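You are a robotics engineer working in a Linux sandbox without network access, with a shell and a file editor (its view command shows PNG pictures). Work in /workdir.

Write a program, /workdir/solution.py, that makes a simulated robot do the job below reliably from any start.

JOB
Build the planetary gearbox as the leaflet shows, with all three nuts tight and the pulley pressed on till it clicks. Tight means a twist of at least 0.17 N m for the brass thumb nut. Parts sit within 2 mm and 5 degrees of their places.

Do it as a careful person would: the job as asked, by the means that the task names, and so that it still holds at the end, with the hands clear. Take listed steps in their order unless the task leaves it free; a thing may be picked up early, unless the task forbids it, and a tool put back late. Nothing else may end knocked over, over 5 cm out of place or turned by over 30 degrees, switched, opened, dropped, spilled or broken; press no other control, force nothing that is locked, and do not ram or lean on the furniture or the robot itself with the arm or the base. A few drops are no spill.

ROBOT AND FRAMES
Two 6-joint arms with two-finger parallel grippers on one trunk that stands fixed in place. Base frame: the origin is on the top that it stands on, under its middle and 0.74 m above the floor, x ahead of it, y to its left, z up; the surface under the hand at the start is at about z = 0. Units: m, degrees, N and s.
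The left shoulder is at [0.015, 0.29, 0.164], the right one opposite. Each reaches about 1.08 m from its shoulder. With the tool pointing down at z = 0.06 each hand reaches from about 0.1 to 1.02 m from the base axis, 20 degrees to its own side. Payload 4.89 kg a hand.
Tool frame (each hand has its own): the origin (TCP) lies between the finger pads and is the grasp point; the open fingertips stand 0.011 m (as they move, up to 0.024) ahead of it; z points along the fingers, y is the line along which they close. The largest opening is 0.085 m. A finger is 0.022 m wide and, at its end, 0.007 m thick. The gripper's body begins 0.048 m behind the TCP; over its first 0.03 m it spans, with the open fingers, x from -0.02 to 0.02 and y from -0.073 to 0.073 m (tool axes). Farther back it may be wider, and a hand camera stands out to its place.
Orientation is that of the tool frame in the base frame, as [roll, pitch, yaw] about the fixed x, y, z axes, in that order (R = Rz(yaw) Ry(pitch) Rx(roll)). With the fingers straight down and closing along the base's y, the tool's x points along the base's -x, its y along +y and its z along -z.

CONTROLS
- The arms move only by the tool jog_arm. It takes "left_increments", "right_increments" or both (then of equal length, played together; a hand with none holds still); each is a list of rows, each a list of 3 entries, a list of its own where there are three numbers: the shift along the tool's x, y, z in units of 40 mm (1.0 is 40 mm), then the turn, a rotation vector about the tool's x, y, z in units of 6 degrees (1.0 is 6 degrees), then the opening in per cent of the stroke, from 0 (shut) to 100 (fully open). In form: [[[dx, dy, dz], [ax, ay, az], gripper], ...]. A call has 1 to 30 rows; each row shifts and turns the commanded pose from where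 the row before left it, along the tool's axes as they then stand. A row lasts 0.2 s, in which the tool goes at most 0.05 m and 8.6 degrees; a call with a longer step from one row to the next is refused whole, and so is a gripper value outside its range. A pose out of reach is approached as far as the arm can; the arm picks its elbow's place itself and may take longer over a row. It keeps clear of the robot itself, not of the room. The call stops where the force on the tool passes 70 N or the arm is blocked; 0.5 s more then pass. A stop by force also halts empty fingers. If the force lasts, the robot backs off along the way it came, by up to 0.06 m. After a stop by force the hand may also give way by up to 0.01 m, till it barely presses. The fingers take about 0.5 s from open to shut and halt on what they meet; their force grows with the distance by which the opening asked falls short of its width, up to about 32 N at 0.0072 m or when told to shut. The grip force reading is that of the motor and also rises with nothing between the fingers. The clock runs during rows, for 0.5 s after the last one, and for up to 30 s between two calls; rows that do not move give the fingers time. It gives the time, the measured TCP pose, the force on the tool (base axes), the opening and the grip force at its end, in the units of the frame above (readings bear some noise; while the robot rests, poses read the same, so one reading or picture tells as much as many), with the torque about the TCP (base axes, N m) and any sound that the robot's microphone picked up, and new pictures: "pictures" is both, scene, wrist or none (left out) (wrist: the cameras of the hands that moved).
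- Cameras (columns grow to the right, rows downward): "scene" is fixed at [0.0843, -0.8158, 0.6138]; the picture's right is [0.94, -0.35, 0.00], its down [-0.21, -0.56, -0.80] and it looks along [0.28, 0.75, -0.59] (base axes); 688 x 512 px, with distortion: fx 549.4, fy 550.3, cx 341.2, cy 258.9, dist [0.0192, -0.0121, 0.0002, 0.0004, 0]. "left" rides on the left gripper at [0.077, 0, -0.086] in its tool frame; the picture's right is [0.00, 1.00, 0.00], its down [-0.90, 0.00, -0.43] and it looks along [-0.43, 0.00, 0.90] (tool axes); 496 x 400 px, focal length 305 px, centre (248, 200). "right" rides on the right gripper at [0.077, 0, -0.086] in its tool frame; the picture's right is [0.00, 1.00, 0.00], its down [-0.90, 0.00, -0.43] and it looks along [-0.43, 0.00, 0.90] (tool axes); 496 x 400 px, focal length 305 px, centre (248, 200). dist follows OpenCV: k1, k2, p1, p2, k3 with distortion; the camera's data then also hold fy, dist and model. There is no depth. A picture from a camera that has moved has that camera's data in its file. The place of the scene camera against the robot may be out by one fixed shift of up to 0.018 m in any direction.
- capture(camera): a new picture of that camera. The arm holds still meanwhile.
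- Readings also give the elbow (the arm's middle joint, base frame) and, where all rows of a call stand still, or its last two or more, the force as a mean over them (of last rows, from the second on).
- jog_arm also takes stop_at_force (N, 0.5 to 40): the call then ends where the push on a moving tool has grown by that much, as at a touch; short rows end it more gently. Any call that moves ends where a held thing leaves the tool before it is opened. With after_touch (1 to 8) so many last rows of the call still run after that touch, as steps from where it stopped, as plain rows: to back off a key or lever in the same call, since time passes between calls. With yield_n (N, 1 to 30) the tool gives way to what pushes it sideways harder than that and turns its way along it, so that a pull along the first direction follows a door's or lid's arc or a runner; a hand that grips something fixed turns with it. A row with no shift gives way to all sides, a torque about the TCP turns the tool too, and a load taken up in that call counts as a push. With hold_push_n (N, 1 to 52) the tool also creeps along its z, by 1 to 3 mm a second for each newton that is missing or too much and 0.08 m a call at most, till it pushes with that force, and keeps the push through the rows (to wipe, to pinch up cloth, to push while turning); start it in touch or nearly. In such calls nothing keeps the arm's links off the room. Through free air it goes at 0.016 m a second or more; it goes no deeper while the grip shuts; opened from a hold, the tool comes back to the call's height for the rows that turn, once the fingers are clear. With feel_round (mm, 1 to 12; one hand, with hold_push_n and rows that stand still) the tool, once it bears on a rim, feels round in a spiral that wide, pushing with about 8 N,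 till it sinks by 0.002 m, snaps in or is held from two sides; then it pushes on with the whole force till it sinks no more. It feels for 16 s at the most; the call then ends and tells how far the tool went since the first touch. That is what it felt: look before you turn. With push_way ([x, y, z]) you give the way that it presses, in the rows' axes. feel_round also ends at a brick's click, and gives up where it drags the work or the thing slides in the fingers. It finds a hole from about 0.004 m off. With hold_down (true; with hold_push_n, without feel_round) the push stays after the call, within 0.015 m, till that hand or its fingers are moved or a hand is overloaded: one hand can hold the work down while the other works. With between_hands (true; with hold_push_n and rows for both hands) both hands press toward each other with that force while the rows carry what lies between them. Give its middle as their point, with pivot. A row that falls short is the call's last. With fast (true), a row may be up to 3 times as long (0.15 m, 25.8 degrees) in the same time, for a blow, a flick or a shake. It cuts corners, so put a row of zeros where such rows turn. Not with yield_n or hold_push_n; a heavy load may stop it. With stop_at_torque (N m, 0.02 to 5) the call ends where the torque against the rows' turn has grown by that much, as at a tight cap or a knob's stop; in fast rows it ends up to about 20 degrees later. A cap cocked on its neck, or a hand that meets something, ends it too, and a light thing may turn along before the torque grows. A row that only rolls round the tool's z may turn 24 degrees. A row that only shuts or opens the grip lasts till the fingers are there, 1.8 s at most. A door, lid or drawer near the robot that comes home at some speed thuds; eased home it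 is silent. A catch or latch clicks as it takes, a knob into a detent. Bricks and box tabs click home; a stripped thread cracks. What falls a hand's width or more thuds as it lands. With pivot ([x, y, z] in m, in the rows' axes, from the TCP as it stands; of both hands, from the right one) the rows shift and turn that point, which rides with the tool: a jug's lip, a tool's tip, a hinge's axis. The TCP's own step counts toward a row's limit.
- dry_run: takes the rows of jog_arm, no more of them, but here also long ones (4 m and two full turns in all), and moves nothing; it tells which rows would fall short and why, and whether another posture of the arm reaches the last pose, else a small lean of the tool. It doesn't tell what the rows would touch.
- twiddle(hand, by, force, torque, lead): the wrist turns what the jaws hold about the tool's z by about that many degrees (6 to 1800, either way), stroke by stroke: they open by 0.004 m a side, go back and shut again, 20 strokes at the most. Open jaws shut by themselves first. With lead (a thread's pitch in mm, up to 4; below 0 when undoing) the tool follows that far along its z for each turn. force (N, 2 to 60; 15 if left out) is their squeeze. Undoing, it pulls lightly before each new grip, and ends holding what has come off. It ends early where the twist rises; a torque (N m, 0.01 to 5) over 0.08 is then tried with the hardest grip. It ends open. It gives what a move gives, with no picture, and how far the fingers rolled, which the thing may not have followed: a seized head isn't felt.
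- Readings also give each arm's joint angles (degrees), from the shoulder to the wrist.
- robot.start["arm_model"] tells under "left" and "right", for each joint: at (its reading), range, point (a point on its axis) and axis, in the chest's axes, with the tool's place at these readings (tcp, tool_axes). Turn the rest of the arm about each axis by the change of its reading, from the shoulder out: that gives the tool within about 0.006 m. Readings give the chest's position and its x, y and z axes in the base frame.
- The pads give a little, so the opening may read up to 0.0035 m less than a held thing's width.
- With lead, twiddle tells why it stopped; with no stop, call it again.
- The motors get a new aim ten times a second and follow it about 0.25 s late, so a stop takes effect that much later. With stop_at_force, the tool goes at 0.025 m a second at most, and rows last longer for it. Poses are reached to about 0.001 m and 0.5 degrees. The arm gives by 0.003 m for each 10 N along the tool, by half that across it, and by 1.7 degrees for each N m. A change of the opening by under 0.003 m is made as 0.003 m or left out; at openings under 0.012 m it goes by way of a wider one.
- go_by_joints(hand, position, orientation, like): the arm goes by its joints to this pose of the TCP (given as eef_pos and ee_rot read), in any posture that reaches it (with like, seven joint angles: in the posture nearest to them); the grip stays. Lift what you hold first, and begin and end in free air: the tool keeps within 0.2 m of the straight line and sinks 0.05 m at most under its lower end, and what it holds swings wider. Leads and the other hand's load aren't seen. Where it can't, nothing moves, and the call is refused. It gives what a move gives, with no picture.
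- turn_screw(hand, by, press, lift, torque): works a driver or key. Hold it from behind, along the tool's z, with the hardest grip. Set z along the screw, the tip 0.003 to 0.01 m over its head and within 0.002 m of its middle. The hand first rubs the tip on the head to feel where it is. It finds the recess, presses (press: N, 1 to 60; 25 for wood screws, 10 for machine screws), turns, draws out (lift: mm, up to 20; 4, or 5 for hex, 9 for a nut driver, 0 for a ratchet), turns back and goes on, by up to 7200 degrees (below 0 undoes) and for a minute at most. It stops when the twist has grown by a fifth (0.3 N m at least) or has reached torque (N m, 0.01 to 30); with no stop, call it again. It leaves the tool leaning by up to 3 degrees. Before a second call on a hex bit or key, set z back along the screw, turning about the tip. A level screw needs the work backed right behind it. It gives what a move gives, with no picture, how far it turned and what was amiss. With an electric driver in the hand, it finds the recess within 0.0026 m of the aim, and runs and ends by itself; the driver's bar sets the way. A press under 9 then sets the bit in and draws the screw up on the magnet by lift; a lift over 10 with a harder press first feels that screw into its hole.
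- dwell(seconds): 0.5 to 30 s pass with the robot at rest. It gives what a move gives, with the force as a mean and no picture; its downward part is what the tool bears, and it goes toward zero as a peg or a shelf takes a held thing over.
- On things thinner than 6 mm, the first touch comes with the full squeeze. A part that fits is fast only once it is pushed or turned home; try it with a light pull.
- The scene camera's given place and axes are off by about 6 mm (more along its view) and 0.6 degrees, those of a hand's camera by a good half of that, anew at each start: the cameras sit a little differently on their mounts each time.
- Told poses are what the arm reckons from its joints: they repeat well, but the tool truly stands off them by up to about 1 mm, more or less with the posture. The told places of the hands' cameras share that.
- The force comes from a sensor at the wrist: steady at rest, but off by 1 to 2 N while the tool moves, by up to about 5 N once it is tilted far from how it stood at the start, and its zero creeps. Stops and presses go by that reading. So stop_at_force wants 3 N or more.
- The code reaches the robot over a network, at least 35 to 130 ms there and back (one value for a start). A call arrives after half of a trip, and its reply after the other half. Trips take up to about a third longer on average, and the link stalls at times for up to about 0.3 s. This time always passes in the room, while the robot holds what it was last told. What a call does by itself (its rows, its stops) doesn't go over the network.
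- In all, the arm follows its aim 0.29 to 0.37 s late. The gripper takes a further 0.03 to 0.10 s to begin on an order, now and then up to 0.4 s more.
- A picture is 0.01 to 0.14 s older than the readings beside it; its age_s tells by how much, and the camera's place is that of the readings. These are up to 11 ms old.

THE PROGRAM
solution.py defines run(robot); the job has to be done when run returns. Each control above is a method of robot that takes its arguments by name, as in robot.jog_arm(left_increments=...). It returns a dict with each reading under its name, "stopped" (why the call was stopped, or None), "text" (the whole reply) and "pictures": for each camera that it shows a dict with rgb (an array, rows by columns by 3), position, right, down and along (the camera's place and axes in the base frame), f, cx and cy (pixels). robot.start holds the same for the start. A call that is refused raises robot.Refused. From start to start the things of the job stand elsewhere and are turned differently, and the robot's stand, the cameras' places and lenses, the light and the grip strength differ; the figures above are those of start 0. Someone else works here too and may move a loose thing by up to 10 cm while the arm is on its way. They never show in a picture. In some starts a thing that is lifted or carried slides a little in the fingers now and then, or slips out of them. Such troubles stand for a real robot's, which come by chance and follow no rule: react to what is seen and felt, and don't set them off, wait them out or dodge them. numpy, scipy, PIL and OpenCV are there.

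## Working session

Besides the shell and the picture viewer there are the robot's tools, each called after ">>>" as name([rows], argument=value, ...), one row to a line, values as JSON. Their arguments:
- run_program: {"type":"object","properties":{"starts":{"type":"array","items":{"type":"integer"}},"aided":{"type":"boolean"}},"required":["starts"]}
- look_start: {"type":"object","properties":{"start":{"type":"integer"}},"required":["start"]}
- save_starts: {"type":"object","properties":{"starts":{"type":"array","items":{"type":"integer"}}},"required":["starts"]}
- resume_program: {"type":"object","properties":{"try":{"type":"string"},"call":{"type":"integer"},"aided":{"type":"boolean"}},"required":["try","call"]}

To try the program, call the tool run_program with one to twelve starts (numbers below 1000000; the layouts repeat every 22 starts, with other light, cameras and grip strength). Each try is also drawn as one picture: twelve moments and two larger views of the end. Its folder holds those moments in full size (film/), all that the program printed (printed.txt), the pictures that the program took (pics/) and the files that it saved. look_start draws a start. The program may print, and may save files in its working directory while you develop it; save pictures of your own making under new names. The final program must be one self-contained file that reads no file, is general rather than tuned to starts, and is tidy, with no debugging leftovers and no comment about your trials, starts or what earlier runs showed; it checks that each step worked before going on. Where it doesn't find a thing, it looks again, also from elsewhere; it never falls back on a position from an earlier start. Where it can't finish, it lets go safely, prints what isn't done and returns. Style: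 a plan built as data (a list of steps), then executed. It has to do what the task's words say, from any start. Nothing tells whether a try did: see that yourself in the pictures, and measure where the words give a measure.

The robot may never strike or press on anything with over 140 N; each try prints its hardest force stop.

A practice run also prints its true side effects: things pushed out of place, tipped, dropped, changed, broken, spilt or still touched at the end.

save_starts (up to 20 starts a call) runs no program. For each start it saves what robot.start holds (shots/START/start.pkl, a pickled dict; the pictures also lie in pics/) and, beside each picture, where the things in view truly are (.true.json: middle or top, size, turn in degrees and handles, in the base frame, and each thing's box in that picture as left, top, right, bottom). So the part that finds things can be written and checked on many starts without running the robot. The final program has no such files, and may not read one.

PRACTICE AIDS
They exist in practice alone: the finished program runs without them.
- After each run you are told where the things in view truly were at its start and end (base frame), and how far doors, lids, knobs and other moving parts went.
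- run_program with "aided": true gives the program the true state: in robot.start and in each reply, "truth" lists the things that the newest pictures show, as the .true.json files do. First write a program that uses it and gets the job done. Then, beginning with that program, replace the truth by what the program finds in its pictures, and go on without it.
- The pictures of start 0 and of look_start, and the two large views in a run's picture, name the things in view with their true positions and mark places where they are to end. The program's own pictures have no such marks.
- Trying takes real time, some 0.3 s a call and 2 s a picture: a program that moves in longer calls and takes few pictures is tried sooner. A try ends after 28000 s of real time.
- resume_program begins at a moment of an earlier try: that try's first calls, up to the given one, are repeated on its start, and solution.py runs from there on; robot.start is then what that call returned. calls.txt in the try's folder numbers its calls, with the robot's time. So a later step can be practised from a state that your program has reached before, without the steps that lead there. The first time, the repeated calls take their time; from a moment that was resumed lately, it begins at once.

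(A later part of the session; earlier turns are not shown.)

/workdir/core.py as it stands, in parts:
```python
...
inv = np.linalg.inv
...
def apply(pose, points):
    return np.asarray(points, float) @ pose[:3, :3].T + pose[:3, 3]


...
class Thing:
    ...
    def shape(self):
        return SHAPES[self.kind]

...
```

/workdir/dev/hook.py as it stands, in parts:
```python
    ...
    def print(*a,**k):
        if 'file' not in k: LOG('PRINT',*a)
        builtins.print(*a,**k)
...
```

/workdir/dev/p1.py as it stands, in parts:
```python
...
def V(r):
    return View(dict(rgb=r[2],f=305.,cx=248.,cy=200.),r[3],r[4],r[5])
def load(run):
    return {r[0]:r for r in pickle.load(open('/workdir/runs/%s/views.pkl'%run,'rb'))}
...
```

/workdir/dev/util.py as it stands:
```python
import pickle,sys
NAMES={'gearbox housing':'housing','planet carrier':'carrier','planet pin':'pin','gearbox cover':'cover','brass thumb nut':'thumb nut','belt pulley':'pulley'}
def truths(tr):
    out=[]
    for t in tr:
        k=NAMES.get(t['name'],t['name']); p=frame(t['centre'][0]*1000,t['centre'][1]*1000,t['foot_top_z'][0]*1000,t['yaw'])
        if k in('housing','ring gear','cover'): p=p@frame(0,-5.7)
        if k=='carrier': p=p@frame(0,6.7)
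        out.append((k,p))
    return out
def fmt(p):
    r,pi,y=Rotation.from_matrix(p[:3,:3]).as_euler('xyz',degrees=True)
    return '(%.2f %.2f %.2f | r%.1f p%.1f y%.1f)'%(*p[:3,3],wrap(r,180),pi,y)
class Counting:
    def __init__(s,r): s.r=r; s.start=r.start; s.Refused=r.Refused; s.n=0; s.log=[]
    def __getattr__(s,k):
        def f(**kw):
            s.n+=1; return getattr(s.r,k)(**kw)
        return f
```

```bash
cd /workdir; cat src/p3_arm.py; cat src/p4_grips.py
```

```text
# ---------------------------------------------------------------- the arms

STROKE = 85.3
WRIST = 242.0
HAND_BLOCKS = [(-28, 28, -42, 42, -98, -48), (-38, 38, -38, 38, -200, -98), (-54, 102, -20, 20, -120, -80),
               (-58, 58, -58, 58, -300, -185)]


class Trouble(Exception):
    """Something went wrong that another look or another try may mend."""


class Impasse(Exception):
    """The job cannot go on."""


def tool_down(x, y, z, yaw, pitch=0.0):
    return frame(x, y, z, yaw, pitch, 180)


def raised(pose, height):
    return nudged(pose, [0, 0, height])


def at_height(pose, z):
    return raised(pose, z - pose[2, 3])


def between(start, end, share):
    whole = inv(start) @ end
    return start @ nudged(np.eye(4), share * whole[:3, 3], share * turn_of(whole))


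def lowest(tool, blocks):
    """The height of the lowest corner of boxes that ride on the tool."""
    return tool[2, 3] + (np.reshape(blocks, (-1, 3, 2)) * tool[2, :3, None]).min(2).sum(1).min()


class Arm:
    """One arm with its gripper and camera."""

    def __init__(self, robot, side, readings):
        self.robot, self.side, self.readings = robot, side, readings
        self.base = np.array(robot.start["arm_model"][side]["point"][0][:2]) * 1000
        self.sign = np.sign(self.base[1])
        self.opening = min(self.gap, STROKE)
        self.clicked = False
        self.mount = frame(77, 0, -86, pitch=-25.5) @ frame(yaw=90)

    def read(self, name):
        return np.array(self.readings[f"{self.side}_{name}"], float)

    @property
    def tool(self):
        roll, pitch, yaw = self.read("ee_rot")
        return frame(*self.read("eef_pos") * 1000, yaw, pitch, roll)

    @property
    def gap(self):
        return float(self.read("grip_width")) * 1000

    def plane(self, out):
        """The heading of the arm's plane when its wrist stands at out from the base."""
        return heading(out) + self.sign * np.degrees(np.arcsin(127 / max(norm(out), 130)))

    def polar(self, pose):
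        """The pose as (the wrist's distance and bearing from the base, height, wrist turn, lean out, lean across)."""
        out = apply(pose, [0, 0, -WRIST])[:2] - self.base
        local = frame(yaw=-self.plane(out))[:3, :3] @ pose[:3, :3] @ frame(roll=180)[:3, :3]
        lean_out, lean_across, turn = Rotation.from_matrix(local).as_euler("YXZ", degrees=True)
        bearing = wrap(heading(out) + 60 * self.sign) - 60 * self.sign
        return np.array([norm(out), bearing, pose[2, 3], wrap(turn - 180), lean_out, lean_across])

    def pose_at(self, radius, bearing, z, turn, lean_out, lean_across):
        out = radius * unit(bearing)
        pose = frame(yaw=self.plane(out), pitch=lean_out) @ frame(roll=lean_across) @ tool_down(0, 0, 0, turn + 180)
        pose[:3, 3] = *(self.base + out + WRIST * pose[:2, 2]), z
        return pose

    def sweep(self, start, end, step=44.0):
        """Poses from start to end round the arm's base, without swinging out far or winding the wrist past its stop."""
        a, b = self.polar(start), self.polar(end)
        probe = [self.pose_at(*q) for q in np.linspace(a, b, 11)]
        moves = [inv(p) @ q for p, q in zip(probe, probe[1:])]
        count = int(10 * max(max(norm(m[:3, 3]) / step, norm(turn_of(m)) / 8) for m in moves)) + 1
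        poses, farthest = [self.pose_at(*q) for q in np.linspace(a, b, count + 1)[1:]], max(start[0, 3], end[0, 3], 420)
        return [nudged(pose, min(farthest - pose[0, 3], 0) * X) for pose in poses]

    def ease(self, places):
        """How far the places lie inside the part of the table where this arm can work straight down."""
        return np.minimum(322 - abs(norm(places[..., :2] - self.base, axis=-1) - 577), self.own_side(places))

    def own_side(self, places):
        """How far the places lie short of those at which the arm would come up against the stand."""
        return 0.75 * (np.clip(0.8 * (places[..., 0] - 50), 0, 190) + self.sign * places[..., 1])

    def suits(self, pose):
        """Whether this arm takes the pose with ease."""
        radius, _, _, turn, _, _ = self.polar(pose)
        return 255 < radius < 900 and abs(turn) < 150 and self.own_side(pose[:3, 3]) > 0

    def overlook(self, point, height=250.0):
        """A pose from which the camera has the point and its surroundings in view."""
        out = point[:2] - self.base
        out *= np.clip(norm(out), 270, 850) / norm(out)
        return tool_down(*self.base + out, height, self.plane(out) + 180)

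    def clearance(self, tool, gap, points, load=None):
        """How far hand, wrist and load keep from the points and from the table, with the tool at this pose."""
        across = np.r_[unit(self.plane(apply(tool, [0, 0, -WRIST])[:2] - self.base) + 90), 0] @ tool[:3, :3]
        knuckle = -WRIST * Z - 100 * np.cross(Z, across) / norm(across[:2])
        blocks = finger_blocks(gap) + HAND_BLOCKS
        blocks += [np.c_[c - 55, c + 55].ravel() for c in (knuckle, knuckle + 120 * self.sign * across)]
        if load is not None:
            blocks += [np.c_[load.skin.min(0), load.skin.max(0)].ravel()]
        low, high = np.array(blocks)[:, ::2], np.array(blocks)[:, 1::2]
        local = apply(inv(tool), points)
        local = local[((local > low.min(0) - 30) & (local < high.max(0) + 30)).all(1)][:, None]
        apart = norm(np.maximum(np.maximum(low - local, local - high), 0), axis=2).min(initial=30)
        return apart, lowest(tool, blocks)

    def room(self, tool, gap, points):
        """How far the hand keeps from the points at this pose; 0 if the pose is too low or does not suit the arm."""
        apart, above = self.clearance(tool, gap, points) if self.suits(tool) else (0, 0)
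        return apart * (above > 0.3)

    def rows(self, poses, step, turn):
        """Rows for jog_arm that lead through the poses."""
        stations = [self.tool]
        for pose in poses:
            start = stations[-1]
            whole = inv(start) @ pose
            count = int(max(norm(whole[:3, 3]) / step, norm(turn_of(whole)) / turn)) + 1
            stations += [between(start, pose, (k + 1) / count) for k in range(count)]
        moves = [inv(a) @ b for a, b in zip(stations, stations[1:])]
        return [[(m[:3, 3] / 40).tolist(), (turn_of(m) / 6).tolist(), self.opening / STROKE * 100] for m in moves]

    def call(self, control, **arguments):
        reply = getattr(self.robot, control)(**arguments)
        self.readings.update(reply)
        self.clicked |= "snap" in reply["text"] or "click" in reply["text"]
        return reply

    def jog(self, *poses, step=48.0, turn=8.4, rest=1, **options):
        """Moves through the poses and stands still for some rows; gives the robot's last reply."""
        rows = self.rows(poses, step, turn) + [[[0, 0, 0], [0, 0, 0], self.opening / STROKE * 100]] * rest
        while True:
            batch, rows = rows[:30], rows[30:]
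            extras = {name: value for name, value in options.items() if name != "pictures" or not rows}
            reply = self.call("jog_arm", **{f"{self.side}_increments": batch}, **extras)
            if reply["stopped"] or not rows:
                return reply

    def move(self, *poses, **options):
        """Moves through free air; where the tool does not get to the end, it goes back the way it came and draws
        back a little farther."""
        way = [self.tool, *poses]
        reply = self.jog(*poses, **options)
        if reply["stopped"]:
            raise Trouble(f"the {self.side} arm was stopped: {reply['stopped']}")
        left = [norm((self.tool - pose)[:3, 3]) + 1.5 * norm(turn_of(inv(self.tool) @ pose)) for pose in way]
        if left[-1] > 10:
            LOG("short", fmt(self.tool), fmt(way[-1]), self.read("joint angles"), [l for l in reply["text"].split("\n") if "row" in l])  #D
            self.jog(*way[np.argmin(left)::-1], way[0] @ frame(z=-20), step=30)
            raise Trouble(f"the {self.side} arm fell short")
        return reply

    def settle(self, pose):
        """Takes up what the joints' play has left over of the way to the pose."""
        for _ in range(2):
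            if norm((self.tool - pose)[:2, 3]) > 0.4:
                self.move(pose)

    def reaches(self, pose):
        """Whether the arm can get to the pose from where it stands, and straight up from it, with some to spare."""
        tight = nudged(pose, [*4 * unit(heading(self.base - pose[:2, 3])), 0])
        way = self.sweep(self.tool, raised(pose, 100))[::-6][::-1] + [raised(tight, z) for z in (70, 45, 20, 0)]
        try:
            reply = self.robot.dry_run(**{f"{self.side}_increments": self.rows(way, 400, 90)})
        except self.robot.Refused:
            return False
        return "every row is in reach" in reply["text"]

    def grip(self, opening):
        self.opening = float(np.clip(opening, 0, STROKE))
        self.jog()

    def look(self, *poses, **options):
        """Moves through the poses, comes to rest and takes a picture."""
        reply = self.move(*poses, rest=4 if poses else 1, pictures="wrist", **options)
        return View(reply["pictures"][self.side], self.tool, self.mount, self.gap)


# ---------------------------------------------------------------- ways to hold a part

@dataclass(frozen=True)
class Neck:
    """Where the pads can hold a part: it has this width from low to high, across each of the closings."""
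    width: float
    low: float
    high: float
    offset: float = 0.0
    closings: tuple = tuple(range(0, 180, 15))

    def point(self, closing, z):
        return np.r_[self.offset * unit(closing), z]


NECKS = {
    "large bearing": [Neck(42, 0, 12)],
    "carrier": [Neck(10, 29, 42), Neck(20, 0, 20)],
    "pin": [Neck(8, 0, 30)],
    "ring gear": [Neck(23.2, 0, 14, 50.9, STUD_ANGLES)],
    "planet gear": [Neck(18, 12, 22), Neck(32, 0, 12)],
    "sun gear": [Neck(12, 12, 46)],
    "cover": [Neck(42, 18, 28)],
    "thumb nut": [Neck(22, 5, 14)],
    "small bearing": [Neck(32, 0, 10)],
    "pulley": [Neck(34, 0, 16)],
}
WEIGHTS = {"ring gear": 3.0, "cover": 3.0}


@dataclass
class Hold:
    """A tool pose that holds a part. A relay only serves to set the part down again, in the pose 'landing'."""
    part: Thing
    tool: np.ndarray
    width: float
    cost: float
    landing: np.ndarray = None
    spare: float = 14.0
    arm: Arm = None


def ends_up(part):
    """The part, and the same part described the other way up if its two ends are alike."""
    flipped = part.at(part.pose @ frame(z=part.shape.height, roll=180))
    return [p for p in (part, flipped) if lean_of(p.pose) < 100] if part.kind in SAME_BOTH_ENDS else [part]


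def on_table(shape, pose):
    """The pose moved so that the shape rests on the table with its middle over the origin."""
    turned = nudged(pose, -apply(pose, [0, 0, shape.height / 2]))
    return raised(turned, -apply(turned, shape.skin)[:, 2].min())


def fitting_holds(part, tip):
    """Holds along the part's axis, with the fingertips this far above its foot."""
    neck = NECKS[part.kind][0]
    for end, closing, side in itertools.product(ends_up(part), neck.closings, (-90, 90)):
        if lean_of(end.pose) < 62:
            grip = tool_down(*neck.point(closing, tip + finger_reach(neck.width)), closing + side)
            yield Hold(end, end.pose @ grip, neck.width, 0.0)


def towing_holds(housing, way):
    """Holds on the stud that leads when the housing is drawn that way."""
    stud = max(apply(housing.pose, lifted(STUDS, 46)), key=lambda point: point @ way)
    for yaw, lean in itertools.product(range(0, 360, 30), range(-30, 31, 15)):
        yield Hold(housing, tool_down(*stud, yaw, lean) @ frame(z=8 - finger_reach(5.6)), 5.6, abs(lean) / 10)


def pad_place(part, neck, closing, axes, landing, near):
    """The tool pose with these axes that has most of the neck between the pads while the fingers keep off the
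    points near it, and that length."""
    middle = neck.point(closing, (neck.low + neck.high) / 2)
    to_tool = axes.T @ part.pose[:3, :3]
    line = np.arange(neck.low, neck.high, 0.5)[:, None] * Z - middle[2] * Z
    line, skin = line @ to_tool.T, (part.shape.skin - middle) @ to_tool.T
    wider = skin[(abs(skin[:, 1]) > neck.width / 2 + 0.8) & (abs(skin[:, 1]) < neck.width / 2 + 13)]
    near = (near - apply(part.pose, middle)) @ axes
    beside = abs(near[:, 1]) - neck.width / 2
    near = (near + np.outer(np.where(beside > 11.5, 5, -1), Z))[(beside > -1.5) & (beside < 18) & (near[:, 2] < 26)]
    tips = spread((20, 24), (X, Z), 1.0)

    def within(points, margin):
        return (abs(points[:, 0] - tips[:, :1]) < 11 + margin) & (points[:, 2] < tips[:, 2:] + margin)

    corners = np.array([(x, side * (neck.width / 2 + 4), 1.5) for x in (-12, 0, 12) for side in (-1, 1)])
    length = within(line, -0.5).sum(1) / 2 * ~within(np.vstack([wider, near]), 1.2).any(1)
    length *= ~part.shape.holds(middle + (tips[:, None] + corners) @ to_tool).any(1)
    for pose in (part.pose, landing):
        up = pose[2, :3] @ to_tool.T
        length *= apply(pose, middle)[2] + tips @ up - 11 * abs(up[0]) > 1.0
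    best = np.argmax(np.minimum(length, 14) - 0.05 * norm(tips, axis=1))
    tool = np.eye(4)
    tool[:3, :3], tool[:3, 3] = axes, apply(part.pose, middle) + axes @ (tips[best] - finger_reach(neck.width) * Z)
    return tool, length[best]


def relay_holds(part, points):
    """Holds, most of them slanted, by which the part can be set down elsewhere and more nearly upright."""
    near = points[norm(points - part.middle, axis=1) < part.shape.radius + 35]
    for end, neck in itertools.product(ends_up(part), NECKS[part.kind]):
        tilt, hand = lean_of(end.pose), finger_blocks(neck.width + 12) + HAND_BLOCKS
        level = heading(np.cross(Z, end.pose[:3, 2]) @ end.pose[:3, :3])
        lying = 20 < tilt < 160 and not neck.offset
        for closing, side in itertools.product([level] if lying else neck.closings, (-1, 1)):
            across = end.pose[:3, :3] @ np.r_[unit(closing), 0]
            hinge = across if tilt > 20 and not neck.offset else end.pose[:3, :3] @ np.r_[unit(level), 0]
            for goal in {0, *map(abs, end.shape.falls)}:
                if not -10 < tilt - goal < 110:
                    continue
                turn = Rotation.from_rotvec(np.radians(goal - tilt) * hinge).as_matrix()
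                landing = on_table(end.shape, nudged(end.pose, turn=(goal - tilt) * hinge))
                for lean in range(-60, 61, 5) if lying else (-60, -45, -35, -25, 0, 25, 35, 45, 60):
                    axes = nudged(tool_down(0, 0, 0, heading(across) + 90 * side), turn=lean * across)[:3, :3]
                    lean_after = np.degrees(np.arccos(np.clip(-(turn @ axes)[2, 2], -1, 1)))
                    if lean_after > 61:
                        continue
                    tool, length = pad_place(end, neck, closing, axes, landing, near)
                    tools = tool, landing @ inv(end.pose) @ tool
                    if length >= 3 and min(lowest(pose, hand) for pose in tools) > 0.3:
                        cost = 20 + goal / 3 + (lean ** 2 + lean_after ** 2) / 600 - min(length, 8)
                        yield Hold(end, tool, neck.width, cost, landing)


def righting_holds(part):
    """The few best holds by which a part that has fallen over can be turned more nearly upright."""
    holds = [hold for hold in relay_holds(part, NO_POINTS) if lean_of(hold.landing) < lean_of(hold.part.pose) - 20]
    return sorted(holds, key=lambda hold: hold.cost)[:4]
```

```bash
cd /workdir; ls runs/030_start698; grep -il "snap\|click" runs/030_start698/* 2>/dev/null; sed -n 458,476p runs/030_start698/calls.txt | cut -c1-250; for r in runs/029_start6* runs/028* runs/030_start69[01]; do echo $r; awk '/===== 18/,0' $r/log.txt 2>/dev/null| grep -E "lowered|touched|pressed|rubbed" | cut -c1-120; done; cat dev/hook.py
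```

```text
calls.txt
film
film.png
log.txt
pics
printed.txt
solution.py
state0.pkl
state1.pkl
state10.pkl
state11.pkl
state12.pkl
state13.pkl
state14.pkl
state15.pkl
state16.pkl
state17.pkl
state18.pkl
state19.pkl
state2.pkl
state3.pkl
state4.pkl
state5.pkl
state6.pkl
state7.pkl
state8.pkl
state9.pkl
stray149.pkl
stray176.pkl
stray306.pkl
stray375.pkl
stray420.pkl
stray454.pkl
stray63.pkl
views.pkl
runs/030_start698/solution.py
runs/030_start698/state10.pkl
runs/030_start698/state13.pkl
runs/030_start698/state15.pkl
runs/030_start698/state17.pkl
runs/030_start698/state18.pkl
runs/030_start698/state2.pkl
runs/030_start698/state3.pkl
runs/030_start698/state6.pkl
runs/030_start698/state7.pkl
runs/030_start698/state8.pkl
runs/030_start698/state9.pkl
runs/030_start698/stray149.pkl
runs/030_start698/stray176.pkl
runs/030_start698/stray306.pkl
runs/030_start698/stray420.pkl
runs/030_start698/stray454.pkl
runs/030_start698/stray63.pkl
runs/030_start698/views.pkl
458 1734.5 s jog_arm
459 1736.7 s jog_arm
460 1737.8 s jog_arm
461 1742.2 s jog_arm
462 1744.5 s jog_arm
463 1748.0 s jog_arm
464 1749.6 s jog_arm
465 1750.9 s jog_arm
466 1753.5 s jog_arm
467 1759.0 s jog_arm
468 1760.8 s jog_arm
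469 1762.1 s jog_arm
470 1764.9 s jog_arm
471 1767.6 s jog_arm
472 1770.3 s jog_arm
473 1773.0 s jog_arm
474 1774.8 s jog_arm
475 1775.7 s jog_arm
476 1777.2 s jog_arm
runs/029_start660
[309 1471s 2933r] lowered (-0.68 0.39 0.20 | r0.0 p0.3 y0.1) [0.3 0.  2. ]
[316 1490s 2950r] touched (-0.25 -0.01 0.64 | r0.2 p-0.1 y0.0) [-0.1  0.   2.6] False
[317 1493s 2961r] pressed 20 (-0.41 -0.85 2.04 | r0.1 p0.0 y0.0) [-3.8 -2.4 19.6] True
runs/029_start661
[293 1396s 2814r] lowered (-0.41 -0.20 -0.00 | r0.0 p-0.1 y0.0) [-1.2 -0.3  1.4]
[300 1414s 2831r] touched (-0.14 -0.00 0.74 | r0.0 p-0.1 y0.0) [-0.2 -0.6  1.4] False
[301 1417s 2844r] pressed 20 (-0.53 0.75 1.74 | r0.0 p0.0 y0.0) [-3.1 -3.9 21. ] True
runs/029_start662
[298 1396s 2994r] lowered (-0.48 0.25 -0.10 | r0.1 p0.3 y0.2) [-0.7 -1.1  0.5]
[305 1416s 3012r] touched (-1.28 -0.16 0.74 | r0.0 p0.1 y-0.0) [-0.9 -0.4  0.5] False
[306 1419s 3026r] pressed 20 (-1.28 0.38 1.94 | r0.1 p0.1 y0.0) [-4.8 -4.5 20.8] True
runs/029_start666
[337 1558s 3182r] lowered (-0.04 0.12 0.30 | r0.0 p-0.2 y0.0) [ 0.2 -1.   0.6]
[344 1576s 3199r] touched (-0.17 -0.40 1.14 | r-0.1 p0.1 y0.0) [ 1.1 -0.4  0.7] False
[345 1579s 3212r] pressed 20 (-0.21 -1.16 2.34 | r0.0 p0.1 y-0.0) [-2.1  1.7 20. ] True
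runs/029_start668
runs/029_start674
[418 1897s 3533r] lowered (-0.49 0.32 -8.50 | r-0.1 p0.3 y-0.3) [ 0.6 -0.1 -0.3]
[419 1900s 3547r] rubbed 0.7 (0.57 -0.04 -8.50 | r0.0 p0.0 y-0.0) [-0.2 -2.2  6. ]
[420 1902s 3553r] lowered (-0.57 -0.05 -0.10 | r-0.1 p0.3 y-0.3) [ 0.5 -0.7  1.9]
[427 1920s 3569r] touched (-0.04 -0.11 0.74 | r0.1 p0.0 y0.0) [ 0.2 -0.3  1.4] False
[428 1923s 3582r] pressed 20 (-0.23 -0.64 1.94 | r0.1 p0.1 y0.0) [-3.  -4.9 20.7] True
runs/029_start675
[355 1548s 3105r] lowered (-0.48 0.14 -9.10 | r0.0 p0.1 y0.1) [0.5 0.8 0.6]
[356 1552s 3117r] rubbed 0.7 (-0.41 0.27 -9.50 | r0.0 p0.1 y-0.0) [0.  2.1 3.8]
[357 1554s 3123r] lowered (0.12 -0.01 0.40 | r0.0 p0.1 y0.1) [0.4 2.  1.6]
[364 1573s 3139r] touched (-0.40 -0.38 0.24 | r0.0 p0.0 y-0.0) [0.4 0.9 1.6] False
[365 1576s 3151r] pressed 20 (-0.57 -1.09 1.24 | r0.0 p0.1 y-0.0) [-1.9  5.5 21.1] True
runs/029_start676
runs/029_start677
runs/029_start678
[305 1426s 2889r] lowered (0.33 0.14 0.00 | r0.2 p0.4 y-0.2) [0.  0.4 1.7]
[312 1445s 2907r] touched (0.08 0.78 0.94 | r-0.2 p0.0 y-0.2) [-0.5  0.1  1.1] False
[313 1448s 2918r] pressed 20 (-0.24 1.33 2.24 | r-0.2 p0.1 y-0.2) [-3.5 -1.9 21.3] True
runs/029_start679
[319 1486s 3015r] lowered (0.08 0.22 0.20 | r-0.1 p0.1 y-0.2) [-1.7  0.9  1.6]
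[326 1506s 3041r] touched (0.26 -0.75 1.24 | r-0.2 p-0.1 y0.0) [-2.1 -0.2  5.4] False
[327 1509s 3054r] pressed 20 (0.28 -0.04 2.24 | r-0.1 p-0.1 y0.0) [-3.8 -2.8 22.1] True
runs/029_start680
[342 1522s 2925r] lowered (-0.25 -0.16 -8.70 | r0.1 p0.2 y-0.3) [0.9 1.7 0.6]
[343 1526s 2940r] rubbed 0.7 (-0.19 0.08 -8.81 | r0.3 p-0.2 y-0.0) [0.3 1.8 3.9]
[344 1527s 2945r] lowered (0.00 0.01 0.10 | r0.2 p-0.2 y-0.3) [0.6 1.4 2.5]
[351 1547s 2964r] touched (0.56 -0.47 0.54 | r-0.1 p0.1 y-0.0) [0.4 0.7 2.8] False
[352 1550s 2975r] pressed 20 (0.27 -0.82 0.94 | r0.0 p0.1 y-0.1) [-2.3 -1.6 19.5] False
[353 1553s 2986r] pressed 32 (0.10 -0.68 1.64 | r0.0 p0.0 y-0.1) [-4.7 -2.6 32.2] True
runs/028_start441
runs/028_start442
[586 1921s 5037r] touched (0.14 0.62 0.84 | r0.0 p0.0 y0.0) [-0.3  0.6  1.2] False
[587 1924s 5046r] pressed 20 (-0.34 -0.16 2.24 | r0.0 p0.1 y-0.0) [-2.8 -2.6 21. ] True
runs/028_start446
runs/028_start454
runs/028_start455
runs/028_start456
[469 1566s 3691r] touched (0.26 0.36 1.04 | r0.2 p-0.1 y-0.0) [-1.3 -0.8  4.5] False
[470 1569s 3704r] pressed 20 (0.20 0.71 2.14 | r0.2 p-0.1 y-0.0) [-4.7 -4.5 21.8] True
runs/028_start457
runs/028_start458
runs/030_start690
[451 1719s 242r] lowered (-0.54 -0.36 0.51 | r-0.1 p-0.3 y0.4) [-0.8  0.5  1. ]
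[458 1736s 243r] touched (-0.25 0.78 0.94 | r0.1 p-0.1 y0.1) [-0.6  0.6  0.9] False
[459 1739s 243r] pressed 20 (-0.33 -0.24 2.04 | r-0.1 p-0.1 y0.2) [-5.1  4.4 21.2] True
runs/030_start691
[410 1595s 254r] lowered (-0.39 0.38 0.30 | r0.2 p0.3 y0.2) [-0.1 -0.5  1.5]
[417 1612s 254r] touched (0.09 0.13 0.94 | r0.0 p-0.1 y0.0) [-0.2 -0.3  1.3] False
[418 1615s 254r] pressed 20 (-0.05 0.30 2.44 | r-0.1 p-0.1 y0.0) [-3.  -1.7 20.9] True

import pickle,sys,time,traceback
RESUME=None; STOP=99; SKIP=()
_G={}; _T0=time.time()
def LOG(*a):
    print('[%d %.0fs %.0fr]'%(_G['robot'].n,_G['rd'].get('time_s',0),time.process_time()),*a,file=_G['log'])
def said(arm): return [l[:150] for l in arm.readings['text'].split('\n') if not l.startswith(('left','right','time','chest','pictures'))]
def truth_of(arm,t):
    c=[q for q in arm.readings.get('truth',[]) if NAMES.get(q['name'],q['name'])==t.kind]
    if c: q=min(c,key=lambda q:norm(np.array(q['centre'][:2])*1000-t.middle[:2])); return q['centre'],q['foot_top_z'],q['yaw'],q['tilt']
def HOOK(g,rem):
    _G.update(robot=g.arm.robot,rd=g.arm.readings,views=[])
    if RESUME:
        S=pickle.load(open(RESUME,'rb')); g.arm.robot.n=S['n']; rem=rem[S['k']:]
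        for k in('fixed','loose','built'): setattr(g,k,[Thing(*t) for t in S[k]])
        for a in g.arms: a.mount,a.opening=S[a.side]
        g.arm=g.arms[S['arm']]; g.wall=S.get('wall',g.wall)
        if S.get('record'): r=S['record']; g.record=Record(g.arms[r[0]],[View(dict(rgb=q[2],f=305.,cx=248.,cy=200.),*q[3:6]) for q in r[1]],r[2])
        elif g.built: g.record=g.put_on_record()
    return g,[s for s in rem if PLAN.index(s) not in SKIP]
def SAVE(g,rem):
    k=PLAN.index(rem[0]); LOG('=====',k,rem[0].kind)
    pickle.dump(dict(n=_G['robot'].n,k=k,wall=g.wall,record=g.record and (g.arms.index(g.record.arm),[vrec(v) for v in g.record.views],g.record.pose),arm=g.arms.index(g.arm),**{a.side:(a.mount,a.opening) for a in g.arms},**{n:[(t.kind,t.pose,t.score,t.detail) for t in getattr(g,n)] for n in('fixed','loose','built')}),open('state%d.pkl'%k,'wb'))
    if k>=STOP: raise Impasse('dev stop')
_look=Arm.look
def look(self,*p,**o):
    v=_look(self,*p,**o); _G['views'].append((_G['robot'].n,self.side,v.rgb,v.tool,v.mount,v.gap,self.readings.get('truth'))); return v
Arm.look=look
_call=Arm.call
def call(self,c,**k):
    r=_call(self,c,**k); x=[l for l in said(self) if 'changed by as much' not in l and 'head pan' not in l and c!='twiddle']
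    if x: LOG('   said',x)
    return r
Arm.call=call
_run=run
def run(robot):
    _G['log']=open('log.txt','w',buffering=1); r=Counting(robot)
    if RESUME: r.start=dict(r.start,arm_model=pickle.load(open('/workdir/shots/0/start.pkl','rb'))['arm_model'])
    global print
    import builtins
    def print(*a,**k):
        if 'file' not in k: LOG('PRINT',*a)
        builtins.print(*a,**k)
    try: _run(r)
    except Exception: traceback.print_exc(file=_G['log']); raise
    finally: pickle.dump(_G['views'],open('views.pkl','wb'))
def QUICK():
    PLAN[14:17]=[replace(s,action='seat',seat=67.8,entry=70) for s in PLAN[14:17]]
DROPS=None
def vrec(v): return (0,'',v.rgb,v.tool,v.mount,v.gap,None)
def DUMP(g,kind,views,motion):
    n=_G['robot'].n
    pickle.dump(dict(kind=kind,views=[vrec(v) for v in views],before=[vrec(v) for v in g.record.views],motion=motion,truth=g.arm.readings.get('truth'),wall=g.wall,**{k:[(t.kind,t.pose,t.score,t.detail) for t in getattr(g,k)] for k in('fixed','loose','built')}),open('stray%d.pkl'%n,'wb'))
_line_up=Gearbox.line_up; _move=Arm.move
def line_up(g,step):
    k=PLAN.index(step); rng=_G.setdefault('rng',np.random.default_rng(int(abs(g.built[0].pose[0,3])*1e4)))
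    if DROPS and k not in _G.setdefault('dropped',set()):
        _G['dropped'].add(k)
        if rng.random()<DROPS.get(k,0): _G['drop']=(rng.uniform(.2,.9),g.width)
    try: return _line_up(g,step)
    finally: _G.pop('drop',None)
def move(a,*poses,**o):
    if 'drop' in _G and o.get('step')==27:
        share,w=_G.pop('drop'); rows=a.rows(poses,27,8.4); L=np.cumsum([norm(r[0]) for r in rows]); k=int(np.searchsorted(L,share*L[-1]))
        rows=rows[:k+1]+[[[0,0,0],[0,0,0],0]]*2
        for r in rows[k:]: r[2]=(w+6)/STROKE*100
        a.call('jog_arm',**{a.side+'_increments':rows[-30:]}); LOG('DROPPED',round(share,2))
        a.opening=w+6; _move(a,raised(a.tool,50)); a.grip(0); return
    return _move(a,*poses,**o)
Gearbox.line_up=line_up; Arm.move=move
```

```bash
cd /workdir; cat src/p1_shapes.py
```

```text
import itertools
from contextlib import contextmanager
from dataclasses import dataclass, replace
from functools import cache, cached_property, partial
from operator import attrgetter

import cv2
import numpy as np
from scipy.spatial import cKDTree
from scipy.spatial.transform import Rotation

# ---------------------------------------------------------------- frames (mm and degrees)

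X, Y, Z = np.eye(3)
NO_POINTS = np.empty((0, 3))
inv = np.linalg.inv
norm = np.linalg.norm
score_of = attrgetter("score")


def frame(x=0.0, y=0.0, z=0.0, yaw=0.0, pitch=0.0, roll=0.0):
    pose = np.eye(4)
    pose[:3, :3] = Rotation.from_euler("xyz", [roll, pitch, yaw], degrees=True).as_matrix()
    pose[:3, 3] = x, y, z
    return pose


def nudged(pose, shift=(0, 0, 0), turn=(0, 0, 0)):
    """The pose shifted, and turned about its own origin, along the outer axes."""
    out = pose.copy()
    out[:3, :3] = Rotation.from_rotvec(np.radians(turn)).as_matrix() @ pose[:3, :3]
    out[:3, 3] += shift
    return out


def turn_of(matrix):
    return Rotation.from_matrix(matrix[:3, :3]).as_rotvec(degrees=True)


def apply(pose, points):
    return np.asarray(points, float) @ pose[:3, :3].T + pose[:3, 3]


def wrap(angle, period=360.0):
    return (angle + period / 2) % period - period / 2


def unit(angle):
    return np.stack([np.cos(np.radians(angle)), np.sin(np.radians(angle))], -1)


def heading(vector):
    return np.degrees(np.arctan2(vector[1], vector[0]))


def yaw_of(pose):
    return heading(pose[:2, 0])


def lean_of(pose):
    return np.degrees(np.arccos(np.clip(pose[2, 2], -1, 1)))


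# ---------------------------------------------------------------- shapes of the parts

def disc(radius, centre=(0, 0)):
    return np.asarray(centre) + radius * unit(np.arange(0, 360, 5.0))


def hull(*outlines):
    return cv2.convexHull(np.vstack(outlines).astype(np.float32))[:, 0].astype(float)


def box(x0, x1, y0, y1):
    return np.array([(x0, y0), (x1, y0), (x1, y1), (x0, y1)], float)


def toothed(count, *corners, start=0.0):
    """A gear's outline; corners are (radius, half width) of a tooth from root to tip."""
    flank = [(r, -np.degrees(w / r)) for r, w in corners]
    tooth = flank + [(r, -a) for r, a in reversed(flank)]
    return np.array([r * unit(start + 360 / count * k + a) for k in range(count) for r, a in tooth])


def along(outline, spacing):
    """Evenly spread points of a closed outline, with their tangents."""
    steps = np.roll(outline, -1, 0) - outline
    lengths = norm(steps, axis=1)
    ends = np.cumsum(lengths)
    count = max(20, int(ends[-1] / spacing))
    run = (np.arange(count) + 0.5) * ends[-1] / count
    k = np.searchsorted(ends, run)
    tangents = steps[k] / lengths[k, None]
    return outline[k] + tangents * (run - ends[k] + lengths[k])[:, None], tangents


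def lifted(points, z):
    return np.column_stack([points, np.full(len(points), z)])


@dataclass
class Prism:
    """An outline drawn out from low to high: added ('body'), taken away ('hole') or painted on ('mark')."""
    role: str
    outline: np.ndarray
    low: float
    high: float
    face: str = "steel"
    side: str = None
    bevel: float = 0.0


class Shape:
    """A solid made of prisms. period is the turn about z after which it looks the same (0: round);
    falls are the rolls at which it can lie when it has fallen over."""

    def __init__(self, prisms, period=0, spacing=1.5, falls=()):
        self.prisms, self.period, self.falls = prisms, period, falls
        self.radius = max(norm(p.outline, axis=1).max() for p in prisms)
        self.height = max(p.high for p in prisms)
        self.size = np.hypot(self.radius, self.height / 2)
        self.levels = np.unique([z for p in prisms for z in (p.low, p.high)])
        self.grid = max(0.2, self.radius / 320)
        self.half = int(self.radius / self.grid) + 3
        self.slabs = np.zeros((len(self.levels) + 1, 2 * self.half, 2 * self.half), np.uint8)
        for p in prisms:
            corners = np.round((p.outline / self.grid + self.half) * 16).astype(np.int32)
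            for k in np.flatnonzero((self.levels > p.low) & (self.levels <= p.high)):
                cv2.fillPoly(self.slabs[k], [corners], int(p.role == "body"), shift=4)
        self.creases = self._creases(spacing)
        self.skin = self._skin(2 * spacing)

    def holds(self, points):
        cells = np.clip(np.round(points[..., :2] / self.grid).astype(int) + self.half, 0, 2 * self.half - 1)
        return self.slabs[np.searchsorted(self.levels, points[..., 2]), cells[..., 1], cells[..., 0]] > 0

    def _creases(self, spacing):
        found = []
        for p in self.prisms:
            points, tangents = along(p.outline, spacing)
            tangents = lifted(tangents, 0)
            outward = np.cross(tangents, Z)
            for z in {p.low, p.high}:
                rim = lifted(points, z)
                filled = sum(self.holds(rim + 2 * self.grid * a * outward + 0.2 * b * Z).astype(int)
                             for a in (-1, 1) for b in (-1, 1))
                keep = (filled % 2 == 1) | (p.role == "mark")
                found.append(np.c_[rim, tangents, rim - p.bevel * outward][keep])
        return np.vstack(found)

    def _skin(self, spacing):
        """Points spread over the surface."""
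        marks = np.arange(-self.radius, self.radius, 1.5 * spacing)
        plane = np.array(list(itertools.product(marks, marks)))
        faces = [lifted(plane[self.holds(lifted(plane, z - 0.1)) != self.holds(lifted(plane, z + 0.1))], z)
                 for z in self.levels]
        walls = [lifted(along(p.outline, spacing)[0], z) for p in self.prisms if p.role != "mark"
                 for z in np.linspace(p.low, p.high, int((p.high - p.low) / spacing / 2) + 2)]
        return np.vstack(faces + walls)

    def resting(self, roll, yaw=0.0):
        """The pose in which it lies on the table at this roll, with its middle over the origin."""
        pose = frame(yaw=yaw, roll=roll)
        return nudged(pose, [*-self.height / 2 * pose[:2, 2], -apply(pose, self.skin)[:, 2].min()])

    def edges(self, eye):
        """Rows of (point, tangent, point as it shows): creases, and round bodies' flanks as seen from eye."""
        found = [self.creases]
        for p in self.prisms:
            centre = p.outline.mean(0)
            radii = norm(p.outline - centre, axis=1)
            away = norm(eye[:2] - centre)
            if p.role == "body" and np.ptp(radii) < 1e-6 and len(radii) > 4 and away > 1.5 * radii[0]:
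                levels = np.arange(p.low + 1.5, p.high - 1, 1.5)
                for sign in (-1, 1):
                    angle = heading(eye[:2] - centre) + sign * np.degrees(np.arccos(radii[0] / away))
                    line = np.c_[np.tile(centre + (radii[0] + 0.3) * unit(angle), (len(levels), 1)), levels]
                    found.append(np.c_[line, np.tile(Z, (len(levels), 1)), line - np.r_[0.3 * unit(angle), 0]])
        return np.vstack(found)


STUD_CIRCLE, PIN_CIRCLE = 54.0, 27.0
STUD_ANGLES, PIN_ANGLES = (90, 210, 330), (30, 150, 270)
STUDS = [tuple(STUD_CIRCLE * unit(a)) for a in STUD_ANGLES]
PIN_HOLES = [tuple(PIN_CIRCLE * unit(a)) for a in PIN_ANGLES]
FLANGE = hull(disc(51), *[disc(8.5, c) for c in STUDS])
RING_TEETH, PLANET_TEETH, SUN_TEETH = 42, 15, 12
LEAFLET_SLOPE = 63.0


def bearing(outer, inner, height, seal, paint):
    return Shape([Prism("body", disc(outer), 0, height, "steel", "mirror"),
                  *[Prism("mark", disc(r), z, z, face) for z in (0, height)
                    for r, face in zip(seal, (paint, "steel"))],
                  Prism("hole", disc(inner), 0, height, "mirror")], falls=(90,))


SHAPES = {
    "housing": Shape([Prism("body", FLANGE, 0, 29.3, "dark", "mirror"),
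                      Prism("hole", disc(42.2), 13.6, 29.3, "dark"),
                      Prism("hole", disc(21.4), 7.5, 13.6, "dark"),
                      Prism("hole", disc(15), 0, 7.5, "mirror"),
                      *[Prism("body", disc(2.8, c), 29.3, 69, "steel", "mirror", 0.4) for c in STUDS]], 120, 3),
    "large bearing": bearing(21, 10, 12, (18, 13), "dark"),
    "carrier": Shape([Prism("body", disc(10), 0, 21, "steel", "mirror"),
                      Prism("body", hull(*[disc(9, c) for c in PIN_HOLES]), 21, 29, "steel", "mirror"),
                      *[Prism("hole", disc(4.15, c), 23, 29, "mirror") for c in PIN_HOLES],
                      Prism("body", disc(4.05), 29, 42),
                      Prism("body", disc(5), 29, 41.05)], 120, falls=(-57, -143)),
    "pin": Shape([Prism("body", disc(3.05), 0, 30, "steel", "mirror"),
                  Prism("body", disc(4), 0.95, 29.05, "steel", "mirror")], 0, 0.8, (90,)),
    "ring gear": Shape([Prism("body", FLANGE, 0, 14, "steel", "mirror"),
                        Prism("hole", toothed(RING_TEETH, (40.8, 2.6), (42.6, 1.8), (44.1, 1.0), start=90),
                              0, 14, "open"),
                        *[Prism("hole", disc(3.1, c), 0, 14, "mirror") for c in STUDS]], 120, 2.5),
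    "planet gear": Shape([Prism("body", toothed(PLANET_TEETH, (12.7, 1.5), (16.3, 0.6)), 0, 12, "brass"),
                          Prism("body", disc(9), 12, 22, "brass"),
                          Prism("hole", disc(4.1), 0, 22, "brass")], 24, 1.2, (90, 180)),
    "sun gear": Shape([Prism("body", toothed(SUN_TEETH, (10, 1.6), (13.4, 0.5)), 0, 12, "dark", "mirror"),
                       Prism("body", disc(6), 12, 45.5, "steel", "mirror"),
                       Prism("body", disc(5), 45.5, 59, "steel", "mirror", 0.6)], 30, 1.2, (100,)),
    "cover": Shape([Prism("body", FLANGE, 0, 18, "blue"),
                    *[Prism("hole", disc(3.25, c), 0, 18, "blue") for c in STUDS],
                    Prism("body", disc(21), 18, 28, "blue"),
                    Prism("hole", disc(16.2), 22, 28, "blue"),
                    Prism("hole", disc(8), 0, 22, "mirror")], 120, 2.5),
    "thumb nut": Shape([Prism("body", disc(6.5), 0, 5, "brass"),
                        Prism("body", disc(10.9), 5, 14, "brass", bevel=0.4),
                        Prism("hole", disc(3.05), 0, 14, "brass")], falls=(48, 90, 180)),
    "small bearing": bearing(16, 6, 10, (13.5, 8.7), "red"),
    "pulley": Shape([Prism("body", disc(17), 0, 1, "mirror"),
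                     Prism("body", disc(15.2), 1, 15, "steel", "mirror"),
                     Prism("body", disc(17), 15, 16),
                     Prism("hole", disc(5.05), 0, 16, "mirror")], falls=(90,)),
    "shaft rest": Shape([Prism("body", box(-85, 85, -22, 22), 0, 22)], 180, 3),
    "leaflet": Shape([Prism("body", box(0, 297, -210, 210), -1, 0)], 360, 5),
    "leaflet foot": Shape([Prism("body", box(3, 193, -210, 210), 0, 1)], 360, 8),
    "stand": Shape([Prism("body", disc(50), 0, 25), Prism("body", disc(41), 25, 78),
                    Prism("body", box(-125, 79, -31, 31), 78, 103), Prism("body", disc(20, (-8, 0)), 103, 190),
                    Prism("body", disc(35, (-35, 0)), 190, 380)], 360, 3),
}
SAME_BOTH_ENDS = ("large bearing", "pin", "small bearing", "pulley")


@dataclass(eq=False)
class Thing:
    """A thing at its pose; detail is in pixels to the millimetre of the picture in which it was found."""
    kind: str
    pose: np.ndarray
    score: float = 0.0
    detail: float = 0.0

    @property
    def shape(self):
        return SHAPES[self.kind]

    @property
    def middle(self):
        return apply(self.pose, [0, 0, self.shape.height / 2])

    @property
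    def skin(self):
        return apply(self.pose, self.shape.skin)

    def at(self, pose):
        return replace(self, pose=pose)

    def covers(self, point):
        """Whether the point lies over the thing, or so near its middle that nothing else can stand there."""
        inside = cv2.pointPolygonTest(np.float32(hull(self.skin[:, :2])), point[:2].tolist(), True)
        return inside > -2 or norm((point - self.middle)[:2]) < 12

    def sinks_into(self, other):
        """Whether much of it would lie within the other."""
        core = self.middle + 0.85 * (self.skin - self.middle)
        core = core[self.shape.holds(apply(inv(self.pose), core))]
        return other.shape.holds(apply(inv(other.pose), core)).mean() > 0.15

    def excludes(self, other):
        """Whether the two cannot both be where they were seen."""
        small, large = sorted((self, other), key=lambda thing: thing.shape.radius)
        if large.kind == "ring gear" and norm((small.middle - large.middle)[:2]) + small.shape.radius < 42:
            return False
        return large.covers(small.middle) or small.covers(large.middle)


def finger_reach(gap):
    """How far the fingertips stand ahead of the TCP at this opening."""
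    return np.sqrt(56.6 ** 2 - (gap / 2 - 5.4) ** 2) - 31.9


def finger_blocks(gap):
    """Boxes (x0, x1, y0, y1, z0, z1) in the tool frame that enclose pad, finger and linkage on either side."""
    tip, face = finger_reach(gap), gap / 2
    half = [(11, face, face + 6.5, tip - 38, tip),
            (8, face + 6.5, face + 13, tip - 40, tip - 6),
            (15, face - 1, face + 22, tip - 55, tip - 37),
            (19, min(face, 6), face + 31, tip - 75, tip - 46),
            (19, 6, 58 + face * 0.36, -92, tip - 46 - max(0, 24 - face))]
    return [(-x, x, *sorted((s * y0, s * y1)), z0, z1) for s in (-1, 1) for x, y0, y1, z0, z1 in half]
```

```bash
cd /workdir; cat dev/sv.py dev/p1.py
```

```text
# python dev/sv.py run n1 n2 ... [-s scale] -> v/sv.png
import pickle,sys,numpy as np,cv2
a=sys.argv[1:]; sc=1.0
if '-s' in a: i=a.index('-s'); sc=float(a[i+1]); del a[i:i+2]
V=pickle.load(open('/workdir/runs/%s/views.pkl'%a[0],'rb')); ns=list(map(int,a[1:]))
if not ns: print([(v[0],v[1][0]) for v in V]); sys.exit()
ims=[]
for v in V:
    if v[0] in ns:
        im=cv2.resize(v[2][...,::-1].copy(),None,fx=sc,fy=sc,interpolation=cv2.INTER_CUBIC); cv2.putText(im,'%d %s'%(v[0],v[1]),(4,16),0,0.6,(0,0,255),2); ims.append(im)
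w=3 if sc<=1 else 2
while len(ims)%w and len(ims)>w: ims.append(ims[0]*0)
cv2.imwrite('/workdir/v/sv.png',np.vstack([np.hstack(ims[i:i+w]) for i in range(0,len(ims),w)]))
import sys,pickle,time; sys.path[:0]=['/workdir','/workdir/dev']
import solution as core; from solution import *
core.LOG=print
exec(open('/workdir/dev/util.py').read())
def V(r):
    return View(dict(rgb=r[2],f=305.,cx=248.,cy=200.),r[3],r[4],r[5])
def load(run):
    return {r[0]:r for r in pickle.load(open('/workdir/runs/%s/views.pkl'%run,'rb'))}
def state(run,k):
    S=pickle.load(open('/workdir/runs/%s/state%d.pkl'%(run,k),'rb'))
    return {n:[Thing(*t) for t in S[n]] for n in('fixed','loose','built')}
def draw(v,things,z=2,occl=True):
    im=cv2.resize(v.rgb[...,::-1].copy(),None,fx=z,fy=z,interpolation=cv2.INTER_CUBIC)
    for t in things:
        _,px,_=v.edges(t,[o for o in things if o is not t] if occl else ())
        for p in px: cv2.circle(im,tuple(np.round((p+.5)*z-.5).astype(int)),1,(0,0,255),-1)
    return im
core.fmt=fmt
```

```bash
cd /workdir; cat > /tmp/a.py <<'E'
import sys; sys.path.insert(0,'dev')
from p1 import *
D=load('030_start698')
ims=[]
for n,c in ((437,(365.2,-43.3,8)),(442,None),(456,(306.25,49.65,8)),(461,None)):
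    r=D[n]; v=V(r)
    if c is None: c=apply(r[3],[0,0,17.5])
    cam=r[3]@r[4]; p=apply(inv(cam),c); px=(p[:2]/p[2]*305+[248,200]).astype(int)
    h=70; x0,y0=max(px[0]-h,0),max(px[1]-h,0)
    im=np.zeros((2*h,2*h,3),np.uint8); s=r[2][y0:y0+2*h,x0:x0+2*h,::-1]; im[:s.shape[0],:s.shape[1]]=s
    ims.append(cv2.resize(im,None,fx=4,fy=4,interpolation=cv2.INTER_CUBIC))
    print(n,[(q['centre'],q['tilt'],q['yaw'],q.get('size')) for q in r[6] or [] if 'pulley' in q['name']])
cv2.imwrite('v/a.png',np.vstack([np.hstack(ims[:2]),np.hstack(ims[2:])]))
E
python3 /tmp/a.py
```

```text
437 [([0.365, -0.043, 0.008], 0, 9.0, [0.034, 0.034, 0.016])]
442 [([0.32, 0.045, 0.113], 1, 13.0, [0.034, 0.034, 0.016])]
456 [([0.306, 0.05, 0.008], 180, 146.0, [0.034, 0.034, 0.016])]
461 [([0.392, -0.042, 0.113], 180, 140.0, [0.034, 0.034, 0.016])]
```

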